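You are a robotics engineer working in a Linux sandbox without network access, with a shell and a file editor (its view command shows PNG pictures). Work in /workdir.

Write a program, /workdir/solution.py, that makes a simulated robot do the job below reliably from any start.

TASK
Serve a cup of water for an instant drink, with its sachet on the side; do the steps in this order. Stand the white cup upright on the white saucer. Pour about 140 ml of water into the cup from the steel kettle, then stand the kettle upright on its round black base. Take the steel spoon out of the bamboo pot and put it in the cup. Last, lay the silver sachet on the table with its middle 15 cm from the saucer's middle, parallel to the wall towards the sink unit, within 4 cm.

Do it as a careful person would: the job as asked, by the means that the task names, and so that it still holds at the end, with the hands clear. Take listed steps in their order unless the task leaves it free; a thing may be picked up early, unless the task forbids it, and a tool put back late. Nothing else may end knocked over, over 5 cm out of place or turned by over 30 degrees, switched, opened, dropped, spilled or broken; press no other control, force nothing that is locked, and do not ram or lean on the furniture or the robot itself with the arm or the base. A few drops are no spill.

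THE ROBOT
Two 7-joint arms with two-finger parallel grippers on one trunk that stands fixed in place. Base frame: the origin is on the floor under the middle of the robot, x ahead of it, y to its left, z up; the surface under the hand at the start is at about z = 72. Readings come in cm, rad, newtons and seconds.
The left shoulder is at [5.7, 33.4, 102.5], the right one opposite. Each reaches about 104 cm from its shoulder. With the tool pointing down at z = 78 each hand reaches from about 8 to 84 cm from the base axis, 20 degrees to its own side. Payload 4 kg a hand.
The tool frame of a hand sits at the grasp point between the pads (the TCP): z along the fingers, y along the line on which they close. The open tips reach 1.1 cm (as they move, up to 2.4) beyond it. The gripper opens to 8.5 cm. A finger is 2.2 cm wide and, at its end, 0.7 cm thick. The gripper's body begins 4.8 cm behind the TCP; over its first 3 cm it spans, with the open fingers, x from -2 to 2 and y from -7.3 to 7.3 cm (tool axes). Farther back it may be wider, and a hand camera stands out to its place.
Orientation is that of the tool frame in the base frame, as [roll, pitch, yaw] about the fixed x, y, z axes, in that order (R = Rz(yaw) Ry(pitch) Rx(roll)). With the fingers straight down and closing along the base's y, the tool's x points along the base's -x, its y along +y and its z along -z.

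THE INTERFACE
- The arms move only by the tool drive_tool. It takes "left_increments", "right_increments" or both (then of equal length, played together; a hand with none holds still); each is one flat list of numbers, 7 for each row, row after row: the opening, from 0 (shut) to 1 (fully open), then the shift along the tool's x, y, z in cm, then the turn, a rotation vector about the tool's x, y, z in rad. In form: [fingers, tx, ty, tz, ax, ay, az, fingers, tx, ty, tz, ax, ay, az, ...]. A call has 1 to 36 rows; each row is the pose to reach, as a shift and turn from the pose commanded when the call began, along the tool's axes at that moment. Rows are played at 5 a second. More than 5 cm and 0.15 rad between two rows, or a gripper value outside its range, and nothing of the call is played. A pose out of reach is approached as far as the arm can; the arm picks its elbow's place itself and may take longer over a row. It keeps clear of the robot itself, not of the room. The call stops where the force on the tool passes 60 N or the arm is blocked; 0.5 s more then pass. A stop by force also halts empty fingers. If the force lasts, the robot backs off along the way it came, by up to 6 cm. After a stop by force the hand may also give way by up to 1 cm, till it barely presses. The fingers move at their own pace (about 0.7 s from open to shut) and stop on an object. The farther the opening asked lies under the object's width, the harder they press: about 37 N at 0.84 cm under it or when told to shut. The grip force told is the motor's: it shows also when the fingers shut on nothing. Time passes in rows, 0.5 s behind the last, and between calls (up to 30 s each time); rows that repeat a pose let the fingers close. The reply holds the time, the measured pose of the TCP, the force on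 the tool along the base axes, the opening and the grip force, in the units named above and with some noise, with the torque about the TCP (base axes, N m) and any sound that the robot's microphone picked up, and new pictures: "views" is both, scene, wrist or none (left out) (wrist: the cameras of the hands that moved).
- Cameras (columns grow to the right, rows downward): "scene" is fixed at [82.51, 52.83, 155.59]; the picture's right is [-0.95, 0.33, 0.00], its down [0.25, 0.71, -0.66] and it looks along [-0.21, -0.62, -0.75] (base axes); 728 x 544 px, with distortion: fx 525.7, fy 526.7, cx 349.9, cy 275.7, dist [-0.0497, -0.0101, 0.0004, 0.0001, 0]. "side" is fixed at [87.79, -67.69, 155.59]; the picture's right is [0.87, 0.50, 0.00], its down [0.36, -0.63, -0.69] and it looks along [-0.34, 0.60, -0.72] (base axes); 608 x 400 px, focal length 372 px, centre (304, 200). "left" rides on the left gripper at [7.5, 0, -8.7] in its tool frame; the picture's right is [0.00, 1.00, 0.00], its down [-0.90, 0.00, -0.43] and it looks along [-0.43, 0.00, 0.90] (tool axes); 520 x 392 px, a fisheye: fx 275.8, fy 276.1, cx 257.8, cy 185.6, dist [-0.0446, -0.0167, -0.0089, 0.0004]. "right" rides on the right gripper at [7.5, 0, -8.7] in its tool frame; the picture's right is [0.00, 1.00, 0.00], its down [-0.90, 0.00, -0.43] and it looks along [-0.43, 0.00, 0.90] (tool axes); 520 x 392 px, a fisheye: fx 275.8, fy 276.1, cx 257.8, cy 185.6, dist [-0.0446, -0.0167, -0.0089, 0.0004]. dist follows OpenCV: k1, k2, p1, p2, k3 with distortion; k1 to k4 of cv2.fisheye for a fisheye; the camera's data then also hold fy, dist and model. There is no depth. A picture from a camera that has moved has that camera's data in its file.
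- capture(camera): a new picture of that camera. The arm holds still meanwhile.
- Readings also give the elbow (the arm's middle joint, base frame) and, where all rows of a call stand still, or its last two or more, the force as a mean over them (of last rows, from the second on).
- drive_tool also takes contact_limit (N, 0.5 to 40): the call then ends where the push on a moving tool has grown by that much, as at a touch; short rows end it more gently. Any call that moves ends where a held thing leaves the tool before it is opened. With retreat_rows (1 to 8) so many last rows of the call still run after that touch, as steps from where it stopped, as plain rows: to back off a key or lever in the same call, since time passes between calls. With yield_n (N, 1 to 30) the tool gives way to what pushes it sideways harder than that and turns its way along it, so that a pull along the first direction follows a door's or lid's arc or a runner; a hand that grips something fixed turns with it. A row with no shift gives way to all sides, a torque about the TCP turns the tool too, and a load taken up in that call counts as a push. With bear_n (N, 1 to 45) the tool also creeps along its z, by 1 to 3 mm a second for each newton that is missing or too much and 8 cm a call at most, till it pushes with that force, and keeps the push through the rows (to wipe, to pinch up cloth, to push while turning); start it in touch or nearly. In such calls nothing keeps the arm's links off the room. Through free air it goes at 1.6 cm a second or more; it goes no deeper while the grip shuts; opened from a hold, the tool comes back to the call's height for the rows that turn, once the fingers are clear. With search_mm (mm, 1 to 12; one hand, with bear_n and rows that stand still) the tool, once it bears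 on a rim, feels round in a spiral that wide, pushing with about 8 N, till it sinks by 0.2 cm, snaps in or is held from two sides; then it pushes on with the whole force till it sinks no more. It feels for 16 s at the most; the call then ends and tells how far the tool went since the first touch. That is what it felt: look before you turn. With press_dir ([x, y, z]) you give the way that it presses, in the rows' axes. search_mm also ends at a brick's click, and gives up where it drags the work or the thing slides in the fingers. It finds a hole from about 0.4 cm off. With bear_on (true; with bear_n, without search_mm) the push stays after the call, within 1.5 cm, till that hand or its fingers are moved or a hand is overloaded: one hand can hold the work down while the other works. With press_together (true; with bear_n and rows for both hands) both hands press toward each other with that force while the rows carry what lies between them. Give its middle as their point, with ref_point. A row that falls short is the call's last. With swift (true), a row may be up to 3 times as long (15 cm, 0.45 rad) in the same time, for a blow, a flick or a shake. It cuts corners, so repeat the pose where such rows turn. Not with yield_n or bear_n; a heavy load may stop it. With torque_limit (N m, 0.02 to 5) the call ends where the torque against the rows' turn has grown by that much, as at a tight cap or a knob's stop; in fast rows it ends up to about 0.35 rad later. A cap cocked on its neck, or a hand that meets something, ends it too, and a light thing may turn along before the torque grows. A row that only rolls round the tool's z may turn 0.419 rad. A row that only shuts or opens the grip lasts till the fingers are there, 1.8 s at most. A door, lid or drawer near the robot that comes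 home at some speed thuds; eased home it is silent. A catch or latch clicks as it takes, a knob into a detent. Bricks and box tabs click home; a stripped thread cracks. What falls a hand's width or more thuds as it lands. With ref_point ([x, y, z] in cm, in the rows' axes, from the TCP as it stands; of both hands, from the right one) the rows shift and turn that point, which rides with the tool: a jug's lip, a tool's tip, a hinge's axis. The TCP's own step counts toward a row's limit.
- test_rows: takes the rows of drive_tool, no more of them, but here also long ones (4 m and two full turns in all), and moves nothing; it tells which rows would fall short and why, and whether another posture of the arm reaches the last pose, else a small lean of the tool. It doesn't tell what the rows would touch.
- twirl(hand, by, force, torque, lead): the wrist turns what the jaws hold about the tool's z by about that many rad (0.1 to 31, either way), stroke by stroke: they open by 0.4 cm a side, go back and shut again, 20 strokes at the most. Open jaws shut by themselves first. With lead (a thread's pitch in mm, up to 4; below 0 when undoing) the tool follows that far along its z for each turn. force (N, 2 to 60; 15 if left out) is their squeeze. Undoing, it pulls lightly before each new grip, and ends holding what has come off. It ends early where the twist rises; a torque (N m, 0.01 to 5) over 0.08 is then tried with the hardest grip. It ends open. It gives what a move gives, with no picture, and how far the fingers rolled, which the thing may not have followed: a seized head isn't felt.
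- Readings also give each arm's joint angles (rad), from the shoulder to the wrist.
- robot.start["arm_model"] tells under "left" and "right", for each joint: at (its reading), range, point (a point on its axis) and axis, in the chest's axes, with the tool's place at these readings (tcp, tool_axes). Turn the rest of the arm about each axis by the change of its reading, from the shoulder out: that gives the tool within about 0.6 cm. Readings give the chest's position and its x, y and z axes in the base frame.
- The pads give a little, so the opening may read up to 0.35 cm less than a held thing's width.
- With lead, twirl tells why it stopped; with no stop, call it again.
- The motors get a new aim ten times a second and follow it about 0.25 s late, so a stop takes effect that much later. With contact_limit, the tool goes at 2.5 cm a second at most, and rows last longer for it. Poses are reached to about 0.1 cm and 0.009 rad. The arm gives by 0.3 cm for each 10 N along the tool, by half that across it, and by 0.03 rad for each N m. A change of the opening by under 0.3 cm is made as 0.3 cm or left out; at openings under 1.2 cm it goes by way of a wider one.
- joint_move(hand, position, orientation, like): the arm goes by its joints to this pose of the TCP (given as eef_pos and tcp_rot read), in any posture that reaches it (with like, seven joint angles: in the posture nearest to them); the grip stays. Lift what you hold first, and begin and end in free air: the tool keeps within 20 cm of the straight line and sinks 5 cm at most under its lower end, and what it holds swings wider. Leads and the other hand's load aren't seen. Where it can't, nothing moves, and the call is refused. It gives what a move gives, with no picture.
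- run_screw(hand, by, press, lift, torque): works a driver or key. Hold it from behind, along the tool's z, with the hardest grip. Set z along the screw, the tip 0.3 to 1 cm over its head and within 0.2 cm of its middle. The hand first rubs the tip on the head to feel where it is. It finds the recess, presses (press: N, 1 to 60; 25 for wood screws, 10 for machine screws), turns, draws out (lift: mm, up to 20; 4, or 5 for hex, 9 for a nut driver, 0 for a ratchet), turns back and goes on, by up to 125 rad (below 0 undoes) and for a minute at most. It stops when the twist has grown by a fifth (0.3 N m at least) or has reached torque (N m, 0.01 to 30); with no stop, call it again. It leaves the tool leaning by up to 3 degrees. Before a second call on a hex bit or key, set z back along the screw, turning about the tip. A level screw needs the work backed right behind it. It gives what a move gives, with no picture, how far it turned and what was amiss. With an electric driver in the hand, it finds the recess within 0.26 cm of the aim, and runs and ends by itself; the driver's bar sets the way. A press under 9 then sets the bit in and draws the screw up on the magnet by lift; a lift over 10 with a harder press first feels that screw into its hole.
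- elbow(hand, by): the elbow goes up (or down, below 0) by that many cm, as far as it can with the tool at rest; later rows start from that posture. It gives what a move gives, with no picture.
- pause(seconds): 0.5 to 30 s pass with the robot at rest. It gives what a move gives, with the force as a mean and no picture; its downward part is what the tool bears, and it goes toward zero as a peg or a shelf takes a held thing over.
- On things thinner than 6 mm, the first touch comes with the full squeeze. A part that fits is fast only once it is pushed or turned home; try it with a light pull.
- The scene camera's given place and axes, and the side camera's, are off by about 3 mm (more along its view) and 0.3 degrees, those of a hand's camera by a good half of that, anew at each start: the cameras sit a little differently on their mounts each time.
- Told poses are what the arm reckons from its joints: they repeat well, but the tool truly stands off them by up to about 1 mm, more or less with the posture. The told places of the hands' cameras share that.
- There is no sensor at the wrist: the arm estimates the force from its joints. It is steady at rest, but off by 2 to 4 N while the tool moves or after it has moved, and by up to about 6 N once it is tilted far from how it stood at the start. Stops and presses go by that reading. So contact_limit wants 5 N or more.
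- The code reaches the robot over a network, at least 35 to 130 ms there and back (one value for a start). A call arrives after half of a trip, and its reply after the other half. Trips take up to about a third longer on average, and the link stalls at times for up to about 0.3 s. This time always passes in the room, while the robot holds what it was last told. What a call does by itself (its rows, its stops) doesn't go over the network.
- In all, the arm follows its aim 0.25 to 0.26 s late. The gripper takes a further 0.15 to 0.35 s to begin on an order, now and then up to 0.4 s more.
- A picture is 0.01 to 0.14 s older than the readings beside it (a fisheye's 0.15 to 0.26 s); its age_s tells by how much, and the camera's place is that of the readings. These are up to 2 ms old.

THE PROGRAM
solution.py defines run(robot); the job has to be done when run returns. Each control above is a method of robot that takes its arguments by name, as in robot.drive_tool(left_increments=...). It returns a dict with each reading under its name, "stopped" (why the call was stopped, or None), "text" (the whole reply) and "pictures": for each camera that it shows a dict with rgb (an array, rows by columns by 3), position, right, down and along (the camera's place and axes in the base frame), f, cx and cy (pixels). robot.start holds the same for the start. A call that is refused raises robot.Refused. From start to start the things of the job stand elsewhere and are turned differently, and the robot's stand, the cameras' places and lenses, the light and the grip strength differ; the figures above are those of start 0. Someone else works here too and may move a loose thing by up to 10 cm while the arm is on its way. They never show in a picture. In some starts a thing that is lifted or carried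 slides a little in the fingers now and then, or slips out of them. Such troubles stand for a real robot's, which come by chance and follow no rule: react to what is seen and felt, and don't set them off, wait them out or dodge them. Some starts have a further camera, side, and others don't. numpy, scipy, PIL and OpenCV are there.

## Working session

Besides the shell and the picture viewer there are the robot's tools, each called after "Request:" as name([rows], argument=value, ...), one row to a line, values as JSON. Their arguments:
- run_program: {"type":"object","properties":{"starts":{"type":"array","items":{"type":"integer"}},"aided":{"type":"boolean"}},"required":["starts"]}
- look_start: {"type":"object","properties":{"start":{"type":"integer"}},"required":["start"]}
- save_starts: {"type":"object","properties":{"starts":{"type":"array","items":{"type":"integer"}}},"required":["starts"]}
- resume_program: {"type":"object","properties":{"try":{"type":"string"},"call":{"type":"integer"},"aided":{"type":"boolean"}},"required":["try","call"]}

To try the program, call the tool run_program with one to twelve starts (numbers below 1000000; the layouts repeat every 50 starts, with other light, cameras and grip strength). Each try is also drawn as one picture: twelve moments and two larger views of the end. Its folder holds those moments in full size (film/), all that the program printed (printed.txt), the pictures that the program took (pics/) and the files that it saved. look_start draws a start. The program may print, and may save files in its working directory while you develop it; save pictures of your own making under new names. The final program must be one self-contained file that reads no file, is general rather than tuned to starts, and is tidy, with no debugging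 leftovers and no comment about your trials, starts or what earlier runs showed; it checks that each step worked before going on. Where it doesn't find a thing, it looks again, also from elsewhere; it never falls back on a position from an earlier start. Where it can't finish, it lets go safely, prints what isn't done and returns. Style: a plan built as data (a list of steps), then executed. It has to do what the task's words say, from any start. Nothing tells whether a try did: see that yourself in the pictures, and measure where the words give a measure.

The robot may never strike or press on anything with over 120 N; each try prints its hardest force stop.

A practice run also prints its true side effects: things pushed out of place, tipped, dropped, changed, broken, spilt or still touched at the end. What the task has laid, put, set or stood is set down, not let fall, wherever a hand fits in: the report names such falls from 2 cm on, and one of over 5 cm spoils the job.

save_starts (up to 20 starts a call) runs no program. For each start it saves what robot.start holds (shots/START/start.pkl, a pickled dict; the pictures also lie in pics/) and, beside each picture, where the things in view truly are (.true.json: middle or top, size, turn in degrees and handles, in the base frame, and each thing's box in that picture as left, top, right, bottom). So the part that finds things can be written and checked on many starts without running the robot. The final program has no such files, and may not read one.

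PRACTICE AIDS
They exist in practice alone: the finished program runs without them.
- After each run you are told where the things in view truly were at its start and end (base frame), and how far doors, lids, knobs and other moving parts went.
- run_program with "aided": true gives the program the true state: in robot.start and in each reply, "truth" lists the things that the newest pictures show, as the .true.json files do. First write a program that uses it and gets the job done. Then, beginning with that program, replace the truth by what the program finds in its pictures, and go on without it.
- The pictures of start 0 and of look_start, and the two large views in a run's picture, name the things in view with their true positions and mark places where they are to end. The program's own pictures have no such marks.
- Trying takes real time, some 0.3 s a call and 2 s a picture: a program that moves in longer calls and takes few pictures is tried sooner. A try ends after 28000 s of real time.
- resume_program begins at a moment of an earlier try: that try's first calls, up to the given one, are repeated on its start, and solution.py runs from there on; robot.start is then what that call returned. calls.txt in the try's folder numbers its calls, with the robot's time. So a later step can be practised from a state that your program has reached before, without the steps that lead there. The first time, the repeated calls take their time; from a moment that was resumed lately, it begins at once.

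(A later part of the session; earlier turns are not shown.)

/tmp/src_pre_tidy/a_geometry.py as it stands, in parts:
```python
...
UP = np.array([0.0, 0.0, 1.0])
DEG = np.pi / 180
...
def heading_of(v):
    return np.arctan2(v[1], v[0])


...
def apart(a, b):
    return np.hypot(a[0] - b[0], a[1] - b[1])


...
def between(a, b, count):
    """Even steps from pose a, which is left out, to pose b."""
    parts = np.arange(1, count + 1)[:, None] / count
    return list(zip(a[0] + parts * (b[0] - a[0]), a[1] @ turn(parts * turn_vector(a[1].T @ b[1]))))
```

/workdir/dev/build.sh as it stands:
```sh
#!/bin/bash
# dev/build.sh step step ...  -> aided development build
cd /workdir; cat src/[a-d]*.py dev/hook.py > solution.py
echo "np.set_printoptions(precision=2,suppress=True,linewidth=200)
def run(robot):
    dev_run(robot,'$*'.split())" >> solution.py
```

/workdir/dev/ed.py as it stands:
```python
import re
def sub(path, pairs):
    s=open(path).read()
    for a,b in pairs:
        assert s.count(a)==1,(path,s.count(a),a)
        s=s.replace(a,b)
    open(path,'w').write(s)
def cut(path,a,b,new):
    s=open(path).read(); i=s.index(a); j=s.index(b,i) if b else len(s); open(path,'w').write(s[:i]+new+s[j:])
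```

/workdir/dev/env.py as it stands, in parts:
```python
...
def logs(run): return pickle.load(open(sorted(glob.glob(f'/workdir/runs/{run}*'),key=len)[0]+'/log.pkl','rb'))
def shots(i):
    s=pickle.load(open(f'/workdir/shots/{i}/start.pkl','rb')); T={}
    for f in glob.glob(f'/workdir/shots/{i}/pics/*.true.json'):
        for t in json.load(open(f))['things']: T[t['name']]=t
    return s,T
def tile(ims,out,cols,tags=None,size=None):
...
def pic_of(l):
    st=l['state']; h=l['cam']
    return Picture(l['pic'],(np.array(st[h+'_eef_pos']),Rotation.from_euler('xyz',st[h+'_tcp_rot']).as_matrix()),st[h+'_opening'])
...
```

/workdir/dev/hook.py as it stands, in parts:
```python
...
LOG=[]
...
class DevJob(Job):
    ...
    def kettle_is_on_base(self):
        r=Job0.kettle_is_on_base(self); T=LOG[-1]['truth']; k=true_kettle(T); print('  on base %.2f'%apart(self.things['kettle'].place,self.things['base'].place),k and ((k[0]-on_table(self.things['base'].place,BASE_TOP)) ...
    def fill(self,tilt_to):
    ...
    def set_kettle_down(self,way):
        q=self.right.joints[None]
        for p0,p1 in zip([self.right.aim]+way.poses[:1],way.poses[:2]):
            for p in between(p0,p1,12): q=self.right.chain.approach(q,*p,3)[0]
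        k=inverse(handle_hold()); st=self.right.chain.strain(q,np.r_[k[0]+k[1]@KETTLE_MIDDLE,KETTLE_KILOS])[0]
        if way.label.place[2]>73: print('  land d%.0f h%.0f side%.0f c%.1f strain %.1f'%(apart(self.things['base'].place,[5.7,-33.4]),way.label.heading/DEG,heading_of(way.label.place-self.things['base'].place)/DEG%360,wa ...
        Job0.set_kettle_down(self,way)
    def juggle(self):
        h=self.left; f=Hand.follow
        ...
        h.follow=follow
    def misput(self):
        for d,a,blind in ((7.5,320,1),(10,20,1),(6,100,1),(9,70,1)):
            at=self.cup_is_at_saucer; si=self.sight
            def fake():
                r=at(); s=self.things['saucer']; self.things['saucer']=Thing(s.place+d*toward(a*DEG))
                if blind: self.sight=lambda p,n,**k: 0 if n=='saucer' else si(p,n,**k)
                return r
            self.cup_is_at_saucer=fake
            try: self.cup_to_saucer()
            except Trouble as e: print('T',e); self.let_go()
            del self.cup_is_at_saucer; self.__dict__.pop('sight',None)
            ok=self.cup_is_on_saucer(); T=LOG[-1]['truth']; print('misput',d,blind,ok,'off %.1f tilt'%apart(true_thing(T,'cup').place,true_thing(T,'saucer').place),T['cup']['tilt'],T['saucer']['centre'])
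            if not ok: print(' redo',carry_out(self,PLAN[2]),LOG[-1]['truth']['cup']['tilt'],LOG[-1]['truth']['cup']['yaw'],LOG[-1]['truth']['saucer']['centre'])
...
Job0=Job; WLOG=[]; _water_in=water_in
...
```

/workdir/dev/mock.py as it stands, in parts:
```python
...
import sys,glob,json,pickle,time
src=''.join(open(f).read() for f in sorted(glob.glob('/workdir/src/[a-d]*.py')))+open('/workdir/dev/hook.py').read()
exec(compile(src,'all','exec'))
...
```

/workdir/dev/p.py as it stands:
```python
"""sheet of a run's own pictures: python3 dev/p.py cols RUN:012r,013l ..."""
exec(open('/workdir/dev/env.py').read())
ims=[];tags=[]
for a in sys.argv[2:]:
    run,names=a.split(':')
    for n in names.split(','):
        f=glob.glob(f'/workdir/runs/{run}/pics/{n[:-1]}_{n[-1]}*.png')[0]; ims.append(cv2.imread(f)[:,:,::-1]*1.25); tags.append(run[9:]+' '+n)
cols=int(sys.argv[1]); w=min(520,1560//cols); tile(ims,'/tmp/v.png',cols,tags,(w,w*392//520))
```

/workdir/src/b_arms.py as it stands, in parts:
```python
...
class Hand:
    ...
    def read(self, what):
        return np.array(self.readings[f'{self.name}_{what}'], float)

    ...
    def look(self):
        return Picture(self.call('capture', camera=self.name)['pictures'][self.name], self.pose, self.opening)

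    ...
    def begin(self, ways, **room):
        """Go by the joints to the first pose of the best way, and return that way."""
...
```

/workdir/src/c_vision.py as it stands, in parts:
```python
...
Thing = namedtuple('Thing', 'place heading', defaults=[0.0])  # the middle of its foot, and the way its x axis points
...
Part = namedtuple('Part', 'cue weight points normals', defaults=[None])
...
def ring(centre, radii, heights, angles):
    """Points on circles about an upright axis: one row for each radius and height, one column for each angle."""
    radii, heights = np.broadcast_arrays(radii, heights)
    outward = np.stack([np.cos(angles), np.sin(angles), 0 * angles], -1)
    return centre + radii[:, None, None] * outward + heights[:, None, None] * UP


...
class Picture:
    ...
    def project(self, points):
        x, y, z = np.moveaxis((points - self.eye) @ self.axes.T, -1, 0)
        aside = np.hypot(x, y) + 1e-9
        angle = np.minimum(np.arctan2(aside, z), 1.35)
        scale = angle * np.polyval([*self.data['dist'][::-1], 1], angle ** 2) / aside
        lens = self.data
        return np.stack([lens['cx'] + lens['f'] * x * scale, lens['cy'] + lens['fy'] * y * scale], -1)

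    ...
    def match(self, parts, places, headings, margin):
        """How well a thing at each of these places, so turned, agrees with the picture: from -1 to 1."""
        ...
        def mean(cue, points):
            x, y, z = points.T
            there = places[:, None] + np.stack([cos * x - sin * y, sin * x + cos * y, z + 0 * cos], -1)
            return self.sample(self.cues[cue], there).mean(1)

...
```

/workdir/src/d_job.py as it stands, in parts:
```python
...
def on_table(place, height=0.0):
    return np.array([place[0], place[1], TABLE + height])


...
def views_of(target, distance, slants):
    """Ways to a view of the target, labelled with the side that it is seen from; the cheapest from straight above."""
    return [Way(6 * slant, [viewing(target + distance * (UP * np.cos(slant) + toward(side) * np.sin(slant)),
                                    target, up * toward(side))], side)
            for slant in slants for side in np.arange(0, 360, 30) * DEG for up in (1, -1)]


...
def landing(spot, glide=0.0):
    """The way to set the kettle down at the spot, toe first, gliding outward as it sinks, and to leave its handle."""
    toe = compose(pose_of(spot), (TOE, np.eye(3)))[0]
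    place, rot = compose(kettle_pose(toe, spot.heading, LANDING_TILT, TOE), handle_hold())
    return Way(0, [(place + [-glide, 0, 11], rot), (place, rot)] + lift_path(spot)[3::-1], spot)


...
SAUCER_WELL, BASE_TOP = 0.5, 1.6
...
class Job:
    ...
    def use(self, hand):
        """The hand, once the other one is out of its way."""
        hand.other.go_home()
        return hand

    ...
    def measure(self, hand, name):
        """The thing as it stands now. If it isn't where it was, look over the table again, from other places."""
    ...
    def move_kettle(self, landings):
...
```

View /tmp/v.png

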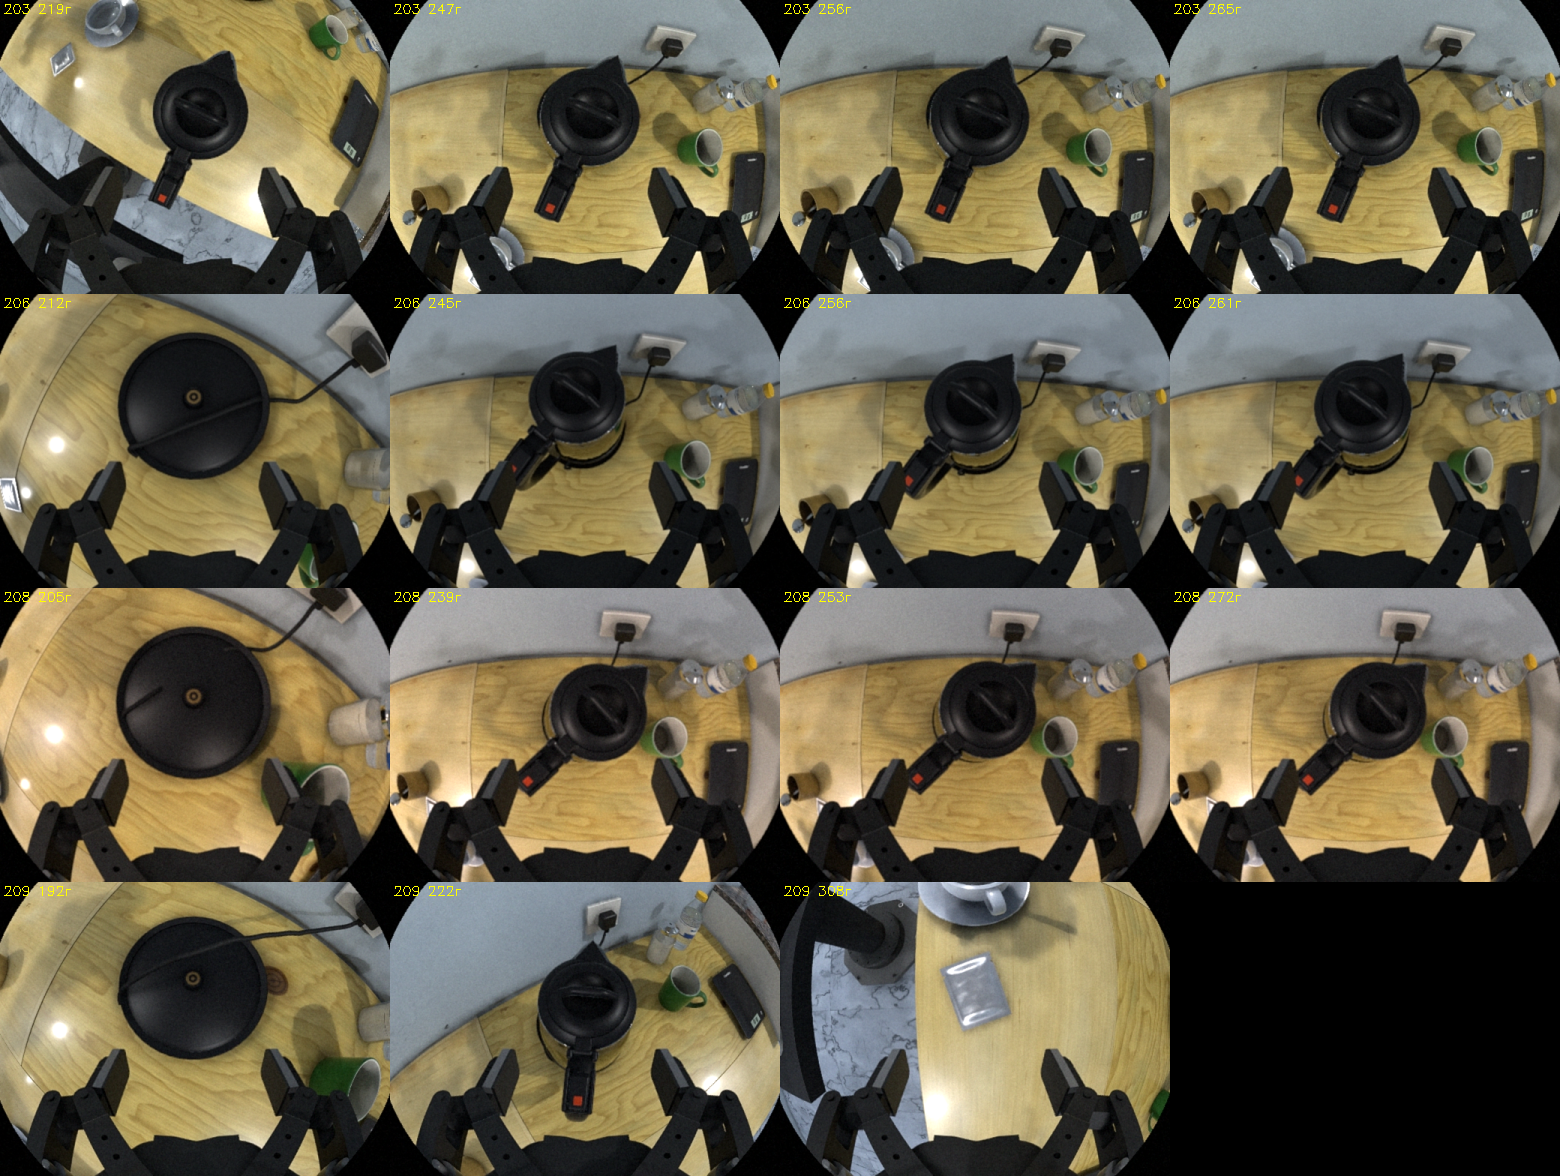

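```bash
cd /workdir && export OMP_NUM_THREADS=1 && python3 - <<'E'
exec(open('dev/env.py').read())
R=[]
for i in range(50):
    s,T=shots(i); b=T['kettle base']; c=np.array(b.get('top',b.get('centre'))); t=T['pale worktable top']; t=np.array(t.get('top',t.get('centre')))
    R.append((b['yaw']%360,i,apart(c,[5.7,-33.4]),c[0]-t[0],c[1]-t[1],b.get('tilt',0),b['foot_top_z'] if 'foot_top_z' in b else c[2]))
for r in sorted(R):
    if 15<r[0]<190: print('yaw %.0f L%d d%.0f rel(%.0f,%.0f) tilt %s %s'%r)
print('others d:',sorted(round(r[2]) for r in R if not 15<r[0]<190),[ (r[1],r[5]) for r in R if r[5]])
ims=[];tags=[]
for r in sorted(R):
    if not 15<r[0]<190: continue
    s,T=shots(r[1]); b=T['kettle base']; c=np.array(b.get('top',b.get('centre'))); d=s['pictures']['scene']
    v=(c-np.array(d['position']))@np.array([d['right'],d['down'],d['along']]).T; u=int(d['cx']+d['f']*v[0]/v[2]); w=int(d['cy']+d['f']*v[1]/v[2])
    ims.append(np.pad(d['rgb'],((80,80),(80,80),(0,0)))[w+10:w+150,u:u+150]**0.7*7); tags.append('L%d y%.0f d%.0f'%(r[1],r[0],r[2]))
tile(ims,'/tmp/v.png',7,tags,(220,205))
E
```

```text
yaw 21 L28 d85 rel(17,-15) tilt 0 73.6
yaw 28 L20 d93 rel(21,-23) tilt 0 73.6
yaw 32 L47 d83 rel(21,-23) tilt 0 73.6
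yaw 36 L14 d88 rel(21,-23) tilt 0 73.6
yaw 47 L10 d93 rel(21,-23) tilt 0 73.6
yaw 47 L15 d83 rel(21,-23) tilt 0 73.6
yaw 50 L9 d93 rel(20,-15) tilt 0 73.6
yaw 52 L21 d93 rel(25,-12) tilt 0 73.6
yaw 56 L11 d82 rel(20,-24) tilt 0 74.1
yaw 62 L8 d88 rel(21,-21) tilt 0 74.1
yaw 65 L18 d91 rel(28,-9) tilt 0 73.6
yaw 77 L23 d88 rel(20,-21) tilt 0 74.2
yaw 82 L46 d87 rel(20,-21) tilt 0 74.2
yaw 87 L6 d88 rel(24,-14) tilt 0 73.6
yaw 103 L3 d89 rel(21,-11) tilt 0 73.6
yaw 110 L32 d88 rel(21,-21) tilt 0 74.3
yaw 113 L45 d90 rel(22,-7) tilt 0 73.6
yaw 119 L44 d94 rel(25,-4) tilt 0 73.6
yaw 121 L25 d88 rel(19,-8) tilt 0 73.6
yaw 140 L29 d81 rel(16,-10) tilt 0 73.6
yaw 162 L0 d90 rel(18,-17) tilt 0 73.6
yaw 168 L5 d77 rel(10,-18) tilt 0 73.6
yaw 168 L27 d85 rel(17,-13) tilt 0 73.6
yaw 179 L33 d95 rel(26,-8) tilt 0 73.6
yaw 179 L34 d94 rel(26,-8) tilt 0 73.6
yaw 179 L49 d86 rel(23,-9) tilt 0 73.6
yaw 188 L22 d81 rel(28,-7) tilt 0 [72.0, 74.5]
others d: [71, 73, 74, 75, 75, 76, 82, 82, 83, 83, 84, 84, 85, 85, 86, 88, 88, 88, 91, 92, 93, 96, 97] []
```

View /tmp/v.png

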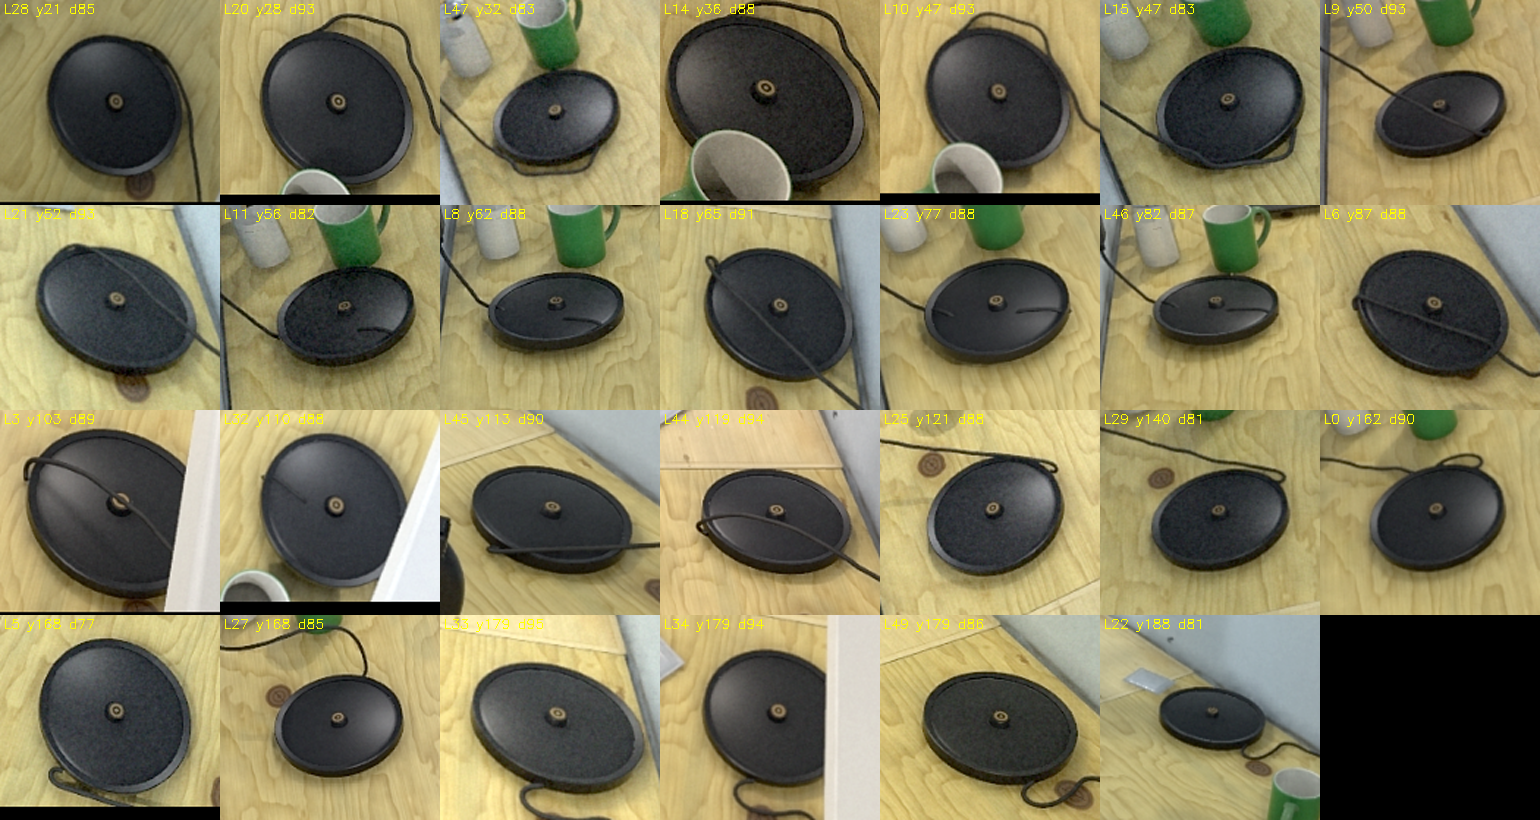

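```bash
cd /workdir && export OMP_NUM_THREADS=1 && python3 - <<'E'
exec(open('dev/ed.py').read())
sub('dev/hook.py',[("    def misput(self):","""    def direct(self):
        hand=self.use(self.right); base=on_table(self.measure(hand,'base').place,BASE_TOP)
        self.move_kettle([landing(Thing(base,h),6) for h in np.arange(90,181,10)*DEG])
    def foot(self):
        hand=self.right; self.kettle_is_on_base(); base=self.things['base'].place
        for slant,dist in ((0.75,30),(1.1,24)):
            try: hand.begin(views_of(base+2*UP,dist,[slant]))
            except Trouble as e: print(slant,e); continue
            hand.look(); LOG[-1]['tag']='foot'; LOG[-1]['things']={k:tuple(v) for k,v in self.things.items()}
    def misput(self):"""),
("k and ((k[0]-on_table(self.things['base'].place,BASE_TOP)).round(2),'tilt %.1f'%(np.arccos(k[1][2,2])/DEG))); return r","k and ((k[0]-on_table(self.things['base'].place,BASE_TOP)).round(1),'tilt %.1f'%(np.arccos(k[1][2,2])/DEG))); return r"),
("""            for p in between(p0,p1,12): q""","""            for p in between(p0,p1,12): q"""),
("""        Job0.set_kettle_down(self,way)
""","""        print('F%.0f'%self.right.read('force')[2],end=' '); Job0.set_kettle_down(self,way)
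""")])
E
dev/build.sh 0 1 turn_kettle direct foot; python3 dev/mock.py '[9,38]' 0 1 turn_kettle direct foot | cut -c1-200
```

```text
9: 120 330 300 300 60 -136 180 330   land d93 h130 side0 c0.0 strain 37.3 F-20 210 210 Traceback (most recent call last):
  File "all", line 1509, in dev_run
  File "all", line 1464, in foot
IndexError: list index out of range
sim 127 (jm 30) cpu 4 kettle 130
38: 300 300 240 240 90 62 180 0   land d96 h130 side0 c8.7 strain 40.0 F-20 210 210 Traceback (most recent call last):
  File "all", line 1509, in dev_run
  File "all", line 1464, in foot
IndexError: list index out of range
sim 139 (jm 52) cpu 4 kettle 130
bad [9, 38]
```

Request:
run_program(starts=[53,58,59,71,94,82,88,83], aided=true)

```text
start 53: the program ran to its end; ended at 188 s after 93 calls; force stops 0; side effects: none; picture: runs/041_start53/film.png
truly, at the start (base frame, cm): cup middle [41.3, 23.9, 75.0], turned -113.0 degrees; saucer middle [64.1, 1.2, 72.9], turned -90.0 degrees; electric kettle middle [53.2, -31.2, 82.9], turned -133.0 degrees; kettle base top [93.4, -20.4, 73.6], turned 103.0 degrees; spoon middle [73.7, 21.1, 79.9], turned 142.0 degrees; drink sachet middle [70.8, -22.2, 72.5], turned 100.0 degrees; pale worktable top top [72.7, -9.0, 72.0], turned -90.0 degrees; kettle lid middle [55.6, -28.6, 92.6], turned to -0.0 degrees (shut 0.0, open 78.0); kettle switch middle [48.3, -36.4, 93.7], turned to 0.0 degrees (shut 0.0, open 14.0); tear strip middle [66.8, -22.9, 72.5], turned 100.0 degrees
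truly, at the end (base frame, cm): cup middle [41.3, 23.9, 75.0], turned -113.0 degrees; saucer middle [64.1, 1.2, 72.9], turned -90.0 degrees; electric kettle middle [90.9, -18.2, 85.4], turned 134.0 degrees; kettle base top [93.7, -20.6, 73.6], turned 103.0 degrees; spoon middle [73.7, 21.1, 79.9], turned 142.0 degrees; drink sachet middle [50.6, 10.0, 72.5], turned 100.0 degrees; pale worktable top top [72.7, -9.0, 72.0], turned -90.0 degrees; kettle base cord middle [96.8, -27.1, 76.0]; kettle lid middle [93.7, -20.3, 95.2], turned to -0.0 degrees (shut 0.0, open 78.0); kettle base middle [93.7, -20.6, 73.2], turned 103.0 degrees; kettle switch middle [86.4, -12.5, 96.2], turned to 0.0 degrees (shut 0.0, open 14.0); mug middle [88.0, -47.0, 76.7], turned -150.0 degrees; kettle plug middle [109.2, -37.0, 86.0], turned -90.0 degrees; sugar pourer middle [102.0, -51.0, 78.7], turned -70.0 degrees; water bottle middle [103.0, -62.0, 82.6], turned -80.0 degrees; lid middle [103.0, -62.0, 93.0], turned -80.0 degrees
truly, parts that move: kettle lid turns from 0 (shut) to 78 (open) degrees: -0 at the start, -0 to -0 on the way, -0 at the end; kettle switch turns from 0 (shut) to 14 (open) degrees: 0 at the start, 0 to 0 on the way, 0 at the end
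  land d89 h140 side0 c0.0 strain 34.6 F-7   see#15 kettle off 0.5 sc 0.57 err 1.0 2
  on base 0.51 (array([-0.9, -1.1,  1. ]), 'tilt 3.5')

start 58: the program ran to its end; ended at 138 s after 78 calls; force stops 0; side effects: none; picture: runs/041_start58/film.png
truly, at the start (base frame, cm): cup middle [42.6, 13.9, 75.0], turned 36.0 degrees; saucer middle [59.1, 3.8, 72.9], turned -90.0 degrees; electric kettle middle [60.4, -39.6, 82.9], turned 10.0 degrees; kettle base top [93.3, -29.8, 74.1], turned 63.0 degrees; spoon middle [73.7, 21.1, 79.9], turned 141.0 degrees; drink sachet middle [66.2, 15.5, 72.5], turned -99.0 degrees; pale worktable top top [72.7, -9.0, 72.0], turned -90.0 degrees; kettle lid middle [56.9, -40.2, 92.6], turned to -0.0 degrees (shut 0.0, open 78.0); kettle switch middle [67.4, -38.4, 93.7], turned to 0.0 degrees (shut 0.0, open 14.0)
truly, at the end (base frame, cm): cup middle [42.6, 13.9, 75.0], turned 36.0 degrees; saucer middle [59.1, 3.8, 72.9], turned -90.0 degrees; electric kettle middle [90.2, -28.4, 85.3], turned 135.0 degrees; kettle base top [93.3, -29.9, 74.0], turned 60.0 degrees; spoon middle [73.7, 21.1, 79.9], turned 141.0 degrees; drink sachet middle [66.2, 15.5, 72.5], turned -99.0 degrees; pale worktable top top [72.7, -9.0, 72.0], turned -90.0 degrees; mug middle [88.0, -47.0, 76.7], turned -150.0 degrees; kettle lid middle [92.3, -31.6, 94.9], turned to -0.0 degrees (shut 0.0, open 78.0); kettle switch middle [84.7, -24.2, 96.3], turned to -0.0 degrees (shut 0.0, open 14.0); kettle base middle [93.4, -29.9, 73.6], turned 60.0 degrees; kettle base cord middle [99.4, -30.5, 74.8]; sugar pourer middle [102.0, -51.0, 78.7], turned -70.0 degrees; kettle plug middle [109.2, -37.0, 86.0], turned -90.0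 degrees; water bottle middle [103.0, -62.0, 82.6], turned -80.0 degrees; kitchen scale middle [77.0, -70.0, 72.9], turned -90.0 degrees
truly, parts that move: kettle lid turns from 0 (shut) to 78 (open) degrees: -0 at the start, -0 to -0 on the way, -0 at the end; kettle switch turns from 0 (shut) to 14 (open) degrees: 0 at the start, 0 to 0 on the way, -0 at the end; kitchen scale tare button slides from 0 (shut) to 2 (open) mm: -0 at the start, -0 to -0 on the way, -0 at the end
  see#4 kettle off 2.5 sc 0.92 err 0.3 1
  land d88 h140 side0 c0.0 strain 34.4 F-17   see#14 kettle off 2.3 sc 0.77 err 0.7 0
  on base 2.28 (array([-0.7, -0.2,  0.8]), 'tilt 5.0')
1.1 the right arm finds no clear way

start 59: the program ran to its end; ended at 138 s after 76 calls; force stops 0; side effects: none; picture: runs/041_start59/film.png
truly, at the start (base frame, cm): cup middle [50.8, 33.8, 75.0], turned -67.0 degrees; saucer middle [48.0, -11.4, 72.9], turned -90.0 degrees; electric kettle middle [56.9, -35.3, 82.9], turned -34.0 degrees; kettle base top [96.6, -26.9, 73.6], turned 58.0 degrees; spoon middle [78.7, 16.1, 79.9], turned 141.0 degrees; drink sachet middle [65.6, 17.2, 72.5], turned 65.0 degrees; pale worktable top top [77.7, -14.0, 72.0], turned -90.0 degrees; kettle lid middle [54.0, -33.4, 92.6], turned to -0.0 degrees (shut 0.0, open 78.0); kettle switch middle [62.8, -39.3, 93.7], turned to 0.0 degrees (shut 0.0, open 14.0)
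truly, at the end (base frame, cm): cup middle [50.8, 33.8, 75.0], turned -67.0 degrees; saucer middle [48.0, -11.4, 72.9], turned -90.0 degrees; electric kettle middle [93.1, -25.0, 85.2], turned 122.0 degrees; kettle base top [98.3, -28.7, 73.6], turned 49.0 degrees; spoon middle [78.7, 16.1, 79.9], turned 141.0 degrees; drink sachet middle [65.6, 17.2, 72.5], turned 65.0 degrees; pale worktable top top [77.7, -14.0, 72.0], turned -90.0 degrees; kettle lid middle [94.3, -28.1, 95.0], turned to -0.0 degrees (shut 0.0, open 78.0); kettle switch middle [88.6, -19.1, 95.9], turned to 0.0 degrees (shut 0.0, open 14.0); kettle base middle [98.3, -28.7, 73.2], turned 49.0 degrees; mug middle [93.0, -52.0, 76.7], turned -150.0 degrees; kettle base cord middle [104.6, -29.2, 76.5]; kettle plug middle [114.2, -42.0, 86.0], turned -90.0 degrees; sugar pourer middle [107.0, -56.0, 78.7], turned -70.0 degrees; water bottle middle [108.0, -67.0, 82.6], turned -80.0 degrees; kitchen scale middle [82.0, -75.0, 72.9], turned -90.0 degrees
truly, parts that move: kettle lid turns from 0 (shut) to 78 (open) degrees: -0 at the start, -0 to -0 on the way, -0 at the end; kettle switch turns from 0 (shut) to 14 (open) degrees: 0 at the start, 0 to 0 on the way, 0 at the end
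  land d91 h130 side0 c0.0 strain 36.1 F-18   see#14 kettle off 2.4 sc 0.76 err 0.4 1
  on base 2.45 (array([-1. , -0.9,  0.8]), 'tilt 4.0')
1.1 the right arm finds no clear way

start 71: the program ran to its end; ended at 109 s after 55 calls; force stops 0; side effects: none; picture: runs/041_start71/film.png
truly, at the start (base frame, cm): cup middle [65.2, 43.7, 75.0], turned 134.0 degrees; saucer middle [54.2, 18.4, 72.9], turned -90.0 degrees; electric kettle middle [49.9, -32.2, 82.9], turned 132.0 degrees; kettle base top [97.4, -15.7, 73.6], turned 52.0 degrees; spoon middle [73.7, 26.1, 79.9], turned 142.0 degrees; drink sachet middle [92.6, 6.6, 72.5], turned 176.0 degrees; pale worktable top top [72.7, -4.0, 72.0], turned -90.0 degrees; kettle switch middle [45.1, -26.9, 93.7], turned to 0.0 degrees (shut 0.0, open 14.0); kettle lid middle [52.3, -34.8, 92.6], turned to -0.0 degrees (shut 0.0, open 78.0); bamboo pot middle [75.0, 25.0, 77.0], turned -90.0 degrees
truly, at the end (base frame, cm): cup middle [65.2, 43.7, 75.0], turned 134.0 degrees; saucer middle [54.2, 18.4, 72.9], turned -90.0 degrees; electric kettle middle [49.9, -32.2, 82.9], turned 132.0 degrees; kettle base top [97.4, -15.7, 73.6], turned 52.0 degrees; spoon middle [73.7, 26.1, 79.9], turned 142.0 degrees; drink sachet middle [72.9, 3.2, 72.5], turned 177.0 degrees; pale worktable top top [72.7, -4.0, 72.0], turned -90.0 degrees; kettle lid middle [52.3, -34.8, 92.6], turned to -0.0 degrees (shut 0.0, open 78.0); kettle switch middle [45.1, -26.9, 93.7], turned to 0.0 degrees (shut 0.0, open 14.0)
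truly, parts that move: kettle switch turns from 0 (shut) to 14 (open) degrees: 0 at the start, 0 to 0 on the way, 0 at the end; kettle lid turns from 0 (shut) to 78 (open) degrees: -0 at the start, -0 to -0 on the way, -0 at the end; kitchen scale tare button slides from 0 (shut) to 2 (open) mm: -0 at the start, -0 to -0 on the way, -0 at the end
TROUBLE in turn_kettle the kettle is out of reach

start 94: the program ran to its end; ended at 169 s after 88 calls; force stops 0; side effects: none; picture: runs/041_start94/film.png
truly, at the start (base frame, cm): cup middle [58.7, 40.4, 75.0], turned 35.0 degrees; saucer middle [46.5, 6.2, 72.9], turned -90.0 degrees; electric kettle middle [58.2, -38.5, 82.9], turned -139.0 degrees; kettle base top [98.2, -13.2, 73.6], turned 124.0 degrees; spoon middle [73.7, 21.1, 79.9], turned 141.0 degrees; drink sachet middle [85.4, 12.8, 72.5], turned -47.0 degrees; pale worktable top top [72.7, -9.0, 72.0], turned -90.0 degrees; kettle lid middle [60.9, -36.2, 92.6], turned to -0.0 degrees (shut 0.0, open 78.0); kettle switch middle [52.9, -43.2, 93.7], turned to 0.0 degrees (shut 0.0, open 14.0); bamboo pot middle [75.0, 20.0, 77.0], turned -90.0 degrees
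truly, at the end (base frame, cm): cup middle [58.7, 40.4, 75.0], turned 35.0 degrees; saucer middle [46.5, 6.2, 72.9], turned -90.0 degrees; electric kettle middle [95.4, -11.2, 85.4], turned 134.0 degrees; kettle base top [98.2, -13.3, 73.6], turned 121.0 degrees; spoon middle [73.7, 21.1, 79.9], turned 141.0 degrees; drink sachet middle [85.4, 12.8, 72.5], turned -47.0 degrees; pale worktable top top [72.7, -9.0, 72.0], turned -90.0 degrees; kettle base cord middle [99.4, -25.0, 76.1]; kettle lid middle [98.0, -13.3, 95.2], turned to -0.0 degrees (shut 0.0, open 78.0); kettle base middle [98.2, -13.3, 73.2], turned 121.0 degrees; kettle switch middle [90.6, -5.6, 96.1], turned to 0.0 degrees (shut 0.0, open 14.0); kettle plug middle [109.2, -37.0, 86.0], turned -90.0 degrees; mug middle [88.0, -47.0, 76.7], turned -150.0 degrees; tear strip middle [88.4, 15.6, 72.5], turned -47.0 degrees; sugar pourer middle [102.0, -51.0, 78.7], turned -70.0 degrees; bamboo pot middle [75.0, 20.0, 77.0], turned -90.0 degrees
truly, parts that move: kettle lid turns from 0 (shut) to 78 (open) degrees: -0 at the start, -0 to -0 on the way, -0 at the end; kettle switch turns from 0 (shut) to 14 (open) degrees: 0 at the start, 0 to 0 on the way, 0 at the end; kitchen scale tare button slides from 0 (shut) to 2 (open) mm: -0 at the start, -0 to -0 on the way, -0 at the end
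  land d95 h140 side0 c0.4 strain 39.4 F-12   see#14 kettle off 0.4 sc 0.66 err 1.3 1
  on base 0.35 (array([-0.8, -1.1,  1. ]), 'tilt 2.7')

start 82: the program ran to its end; ended at 151 s after 86 calls; force stops 0; side effects: none; picture: runs/041_start82/film.png
truly, at the start (base frame, cm): cup middle [56.1, 30.0, 75.0], turned 49.0 degrees; saucer middle [62.4, 5.4, 72.9], turned -90.0 degrees; electric kettle middle [45.3, -20.3, 82.9], turned 131.0 degrees; kettle base top [93.6, -30.0, 74.3], turned 110.0 degrees; spoon middle [73.7, 21.1, 79.9], turned 141.0 degrees; drink sachet middle [88.8, 23.4, 72.5], turned -98.0 degrees; pale worktable top top [72.7, -9.0, 72.0], turned -90.0 degrees; kettle switch middle [40.6, -14.9, 93.7], turned to 0.0 degrees (shut 0.0, open 14.0); kettle lid middle [47.6, -23.0, 92.6], turned to -0.0 degrees (shut 0.0, open 78.0); bamboo pot middle [75.0, 20.0, 77.0], turned -90.0 degrees
truly, at the end (base frame, cm): cup middle [56.1, 30.0, 75.0], turned 49.0 degrees; saucer middle [62.4, 5.4, 72.9], turned -90.0 degrees; electric kettle middle [90.7, -26.7, 85.2], turned 140.0 degrees; kettle base top [93.5, -29.9, 74.2], turned 115.0 degrees; spoon middle [73.7, 21.1, 79.9], turned 141.0 degrees; drink sachet middle [88.8, 23.4, 72.5], turned -98.0 degrees; pale worktable top top [72.7, -9.0, 72.0], turned -90.0 degrees; kettle base middle [93.5, -29.9, 73.8], turned 115.0 degrees; mug middle [88.0, -47.0, 76.7], turned -150.0 degrees; kettle lid middle [93.3, -28.0, 95.1], turned to -0.0 degrees (shut 0.0, open 78.0); kettle base cord middle [98.1, -33.5, 74.6]; kettle switch middle [85.2, -21.1, 95.5], turned to 0.0 degrees (shut 0.0, open 14.0); kettle plug middle [109.2, -37.0, 86.0], turned -90.0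 degrees; sugar pourer middle [102.0, -51.0, 78.7], turned -70.0 degrees; water bottle middle [103.0, -62.0, 82.6], turned -80.0 degrees; lid middle [103.0, -62.0, 93.0], turned -80.0 degrees
truly, parts that move: kettle switch turns from 0 (shut) to 14 (open) degrees: 0 at the start, 0 to 0 on the way, 0 at the end; kettle lid turns from 0 (shut) to 78 (open) degrees: -0 at the start, -0 to -0 on the way, -0 at the end
  land d88 h140 side0 c0.0 strain 34.2 F-16   see#14 kettle off inf sc 0.51 err 0.9 1
  see#15 kettle off 1.5 sc 0.52 err 0.9 1
  on base 1.47 (array([-0.2, -0.2,  1. ]), 'tilt 5.6')

start 88: the program ran to its end; ended at 144 s after 77 calls; force stops 0; side effects: none; picture: runs/041_start88/film.png
truly, at the start (base frame, cm): cup middle [63.8, 35.2, 75.0], turned 23.0 degrees; saucer middle [52.5, 5.5, 72.9], turned -90.0 degrees; electric kettle middle [48.2, -28.2, 82.9], turned 128.0 degrees; kettle base top [100.9, -22.7, 73.6], turned -6.0 degrees; spoon middle [73.7, 21.1, 79.9], turned 142.0 degrees; drink sachet middle [86.1, 0.4, 72.5], turned -60.0 degrees; pale worktable top top [72.7, -9.0, 72.0], turned -90.0 degrees; kettle switch middle [43.8, -22.6, 93.7], turned to 0.0 degrees (shut 0.0, open 14.0); kettle lid middle [50.3, -31.0, 92.6], turned to -0.0 degrees (shut 0.0, open 78.0); bamboo pot middle [75.0, 20.0, 77.0], turned -90.0 degrees
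truly, at the end (base frame, cm): cup middle [63.8, 35.2, 75.0], turned 23.0 degrees; saucer middle [52.5, 5.5, 72.9], turned -90.0 degrees; electric kettle middle [97.6, -20.8, 85.1], turned 124.0 degrees; kettle base top [100.9, -22.7, 73.6], turned -6.0 degrees; spoon middle [73.7, 21.1, 79.9], turned 142.0 degrees; drink sachet middle [86.1, 0.4, 72.5], turned -60.0 degrees; pale worktable top top [72.7, -9.0, 72.0], turned -90.0 degrees; kettle lid middle [98.6, -23.7, 95.0], turned to -0.0 degrees (shut 0.0, open 78.0); mug middle [88.0, -47.0, 76.7], turned -150.0 degrees; kettle switch middle [92.6, -14.9, 95.6], turned to 0.0 degrees (shut 0.0, open 14.0); kettle base middle [100.9, -22.7, 73.2], turned -6.0 degrees; kettle plug middle [109.2, -37.0, 86.0], turned -90.0 degrees; kettle base cord middle [108.9, -24.0, 77.1]; sugar pourer middle [102.0, -51.0, 78.7], turned -70.0 degrees; water bottle middle [103.0, -62.0, 82.6], turned -80.0 degrees; tear strip middle [89.7, 2.4, 72.5], turned -60.0 degrees
truly, parts that move: kettle switch turns from 0 (shut) to 14 (open) degrees: 0 at the start, 0 to 0 on the way, 0 at the end; kettle lid turns from 0 (shut) to 78 (open) degrees: -0 at the start, -0 to -0 on the way, -0 at the end
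  land d96 h130 side0 c7.7 strain 40.1 F-14   see#14 kettle off 2.2 sc 0.68 err 0.5 0
  on base 2.22 (array([-0.4, -1. ,  0.9]), 'tilt 5.3')
1.1 the right arm finds no clear way

start 83: the program ran to its end; ended at 162 s after 84 calls; force stops 0; side effects: none; picture: runs/041_start83/film.png
truly, at the start (base frame, cm): cup middle [66.2, 37.3, 75.0], turned 27.0 degrees; saucer middle [52.4, 8.3, 72.9], turned -90.0 degrees; electric kettle middle [50.4, -33.7, 82.9], turned -150.0 degrees; kettle base top [98.9, -16.6, 73.6], turned 179.0 degrees; spoon middle [73.7, 21.1, 79.9], turned 141.0 degrees; drink sachet middle [71.4, 3.1, 72.5], turned -167.0 degrees; pale worktable top top [72.7, -9.0, 72.0], turned -90.0 degrees; kettle lid middle [53.4, -32.0, 92.6], turned to -0.0 degrees (shut 0.0, open 78.0); kettle switch middle [44.2, -37.3, 93.7], turned to 0.0 degrees (shut 0.0, open 14.0); tear strip middle [72.3, -0.9, 72.5], turned -167.0 degrees
truly, at the end (base frame, cm): cup middle [66.2, 37.3, 75.0], turned 27.0 degrees; saucer middle [52.4, 8.3, 72.9], turned -90.0 degrees; electric kettle middle [96.7, -14.2, 84.5], turned 128.0 degrees; kettle base top [98.9, -16.6, 73.6], turned 179.0 degrees; spoon middle [73.7, 21.1, 79.9], turned 141.0 degrees; drink sachet middle [71.4, 3.1, 72.5], turned -167.0 degrees; pale worktable top top [72.7, -9.0, 72.0], turned -90.0 degrees; kettle lid middle [98.8, -17.0, 94.2], turned to -0.0 degrees (shut 0.0, open 78.0); kettle switch middle [92.3, -8.6, 95.3], turned to 0.0 degrees (shut 0.0, open 14.0); kettle base middle [98.9, -16.6, 73.2], turned 179.0 degrees; kettle base cord middle [103.9, -33.3, 74.2]; tear strip middle [72.3, -0.9, 72.5], turned -167.0 degrees; kettle plug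 middle [109.2, -37.0, 86.0], turned -90.0 degrees; mug middle [88.0, -47.0, 76.7], turned -150.0 degrees; sugar pourer middle [102.0, -51.0, 78.7], turned -70.0 degrees; bamboo pot middle [75.0, 20.0, 77.0], turned -90.0 degrees
truly, parts that move: kettle lid turns from 0 (shut) to 78 (open) degrees: -0 at the start, -0 to -0 on the way, -0 at the end; kettle switch turns from 0 (shut) to 14 (open) degrees: 0 at the start, 0 to 0 on the way, 0 at the end
  land d95 h130 side0 c2.6 strain 39.2 F-15   on base 0.50 (array([-0.3, -0.3,  0. ]), 'tilt 0.0')
```

```bash
cd /workdir && export OMP_NUM_THREADS=1 && python3 - <<'E'
exec(open('dev/env.py').read())
ims=[];tags=[]
for s in (53,58,59,94,82,88,83):
    L=logs(f'041_start{s}')
    for i,l in enumerate(L):
        if l['tag']=='foot' or (s==59 and l['tag']=='base'):
            p=pic_of(l); b=np.array(l['truth']['kettle base']['centre']); u,v=p.project(b+2*UP).astype(int); r=130
            ims.append(np.pad(p.rgb,((r,r),(r,r),(0,0)))[v:v+2*r,u:u+2*r]**0.7*6); tags.append('%d#%d a%.0f'%(s,i,heading_of(p.eye-b)/DEG%360))
tile(ims,'/tmp/v.png',6,tags,(260,260))
E
```

```text
(no output)
```

View /tmp/v.png

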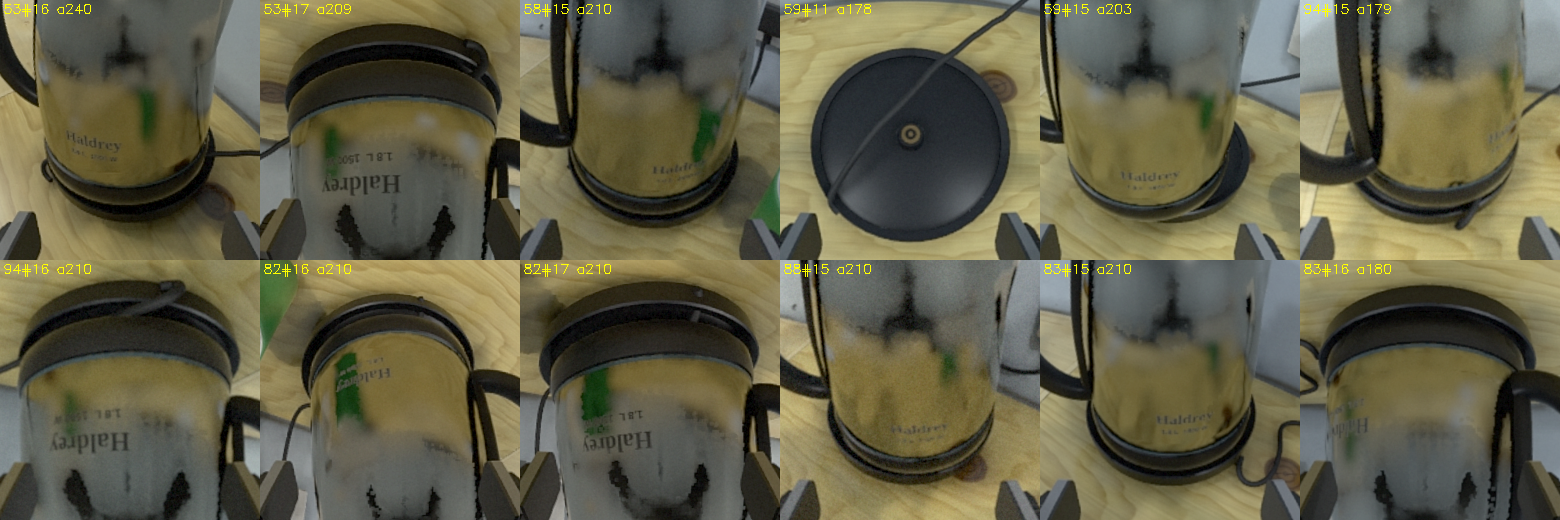

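```bash
cd /workdir && export OMP_NUM_THREADS=1 && cat > /tmp/t2.py <<'E'
exec(open('/workdir/dev/env.py').read())
def arc(r,z,half,count=24):
    o=ring(0,[1.0],[0.0],np.linspace(-half,half,count))[0]; return r*o+z*UP,o
L=logs('041_start83'); F=[l for l in L if l['tag']=='foot']; P=[pic_of(l) for l in F]
b=np.array(F[0]['truth']['kettle base']['centre']); b[2]=72
for name,rs,zs in (('foot',np.arange(7.4,8.7,0.1),np.arange(3.2,5.2,0.1)),('base',np.arange(9,10,0.1),np.arange(-0.3,1.2,0.1))):
    R=[]
    for r in rs:
        for z in zs:
            pts,o=arc(r,z,1.15 if name=='foot' else 1.3); part=[Part('black',1,pts,o*0+UP if name=='foot' else o)]
            R.append((np.mean([p.match(part,b[None],np.array([heading_of(p.eye-b)]),0.15)[0] for p in P]),r,z))
    print(name,np.array(sorted(R)[::-1][:5]).round(2).tolist())
E
python3 /tmp/t2.py
```

```text
foot [[0.45, 8.1, 4.1], [0.43, 8.0, 3.9], [0.42, 8.0, 4.0], [0.4, 8.1, 4.2], [0.39, 7.9, 3.7]]
base [[0.48, 9.3, 1.1], [0.46, 9.3, 1.0], [0.45, 9.2, 0.9], [0.45, 9.2, 1.0], [0.43, 9.2, 0.8]]
```

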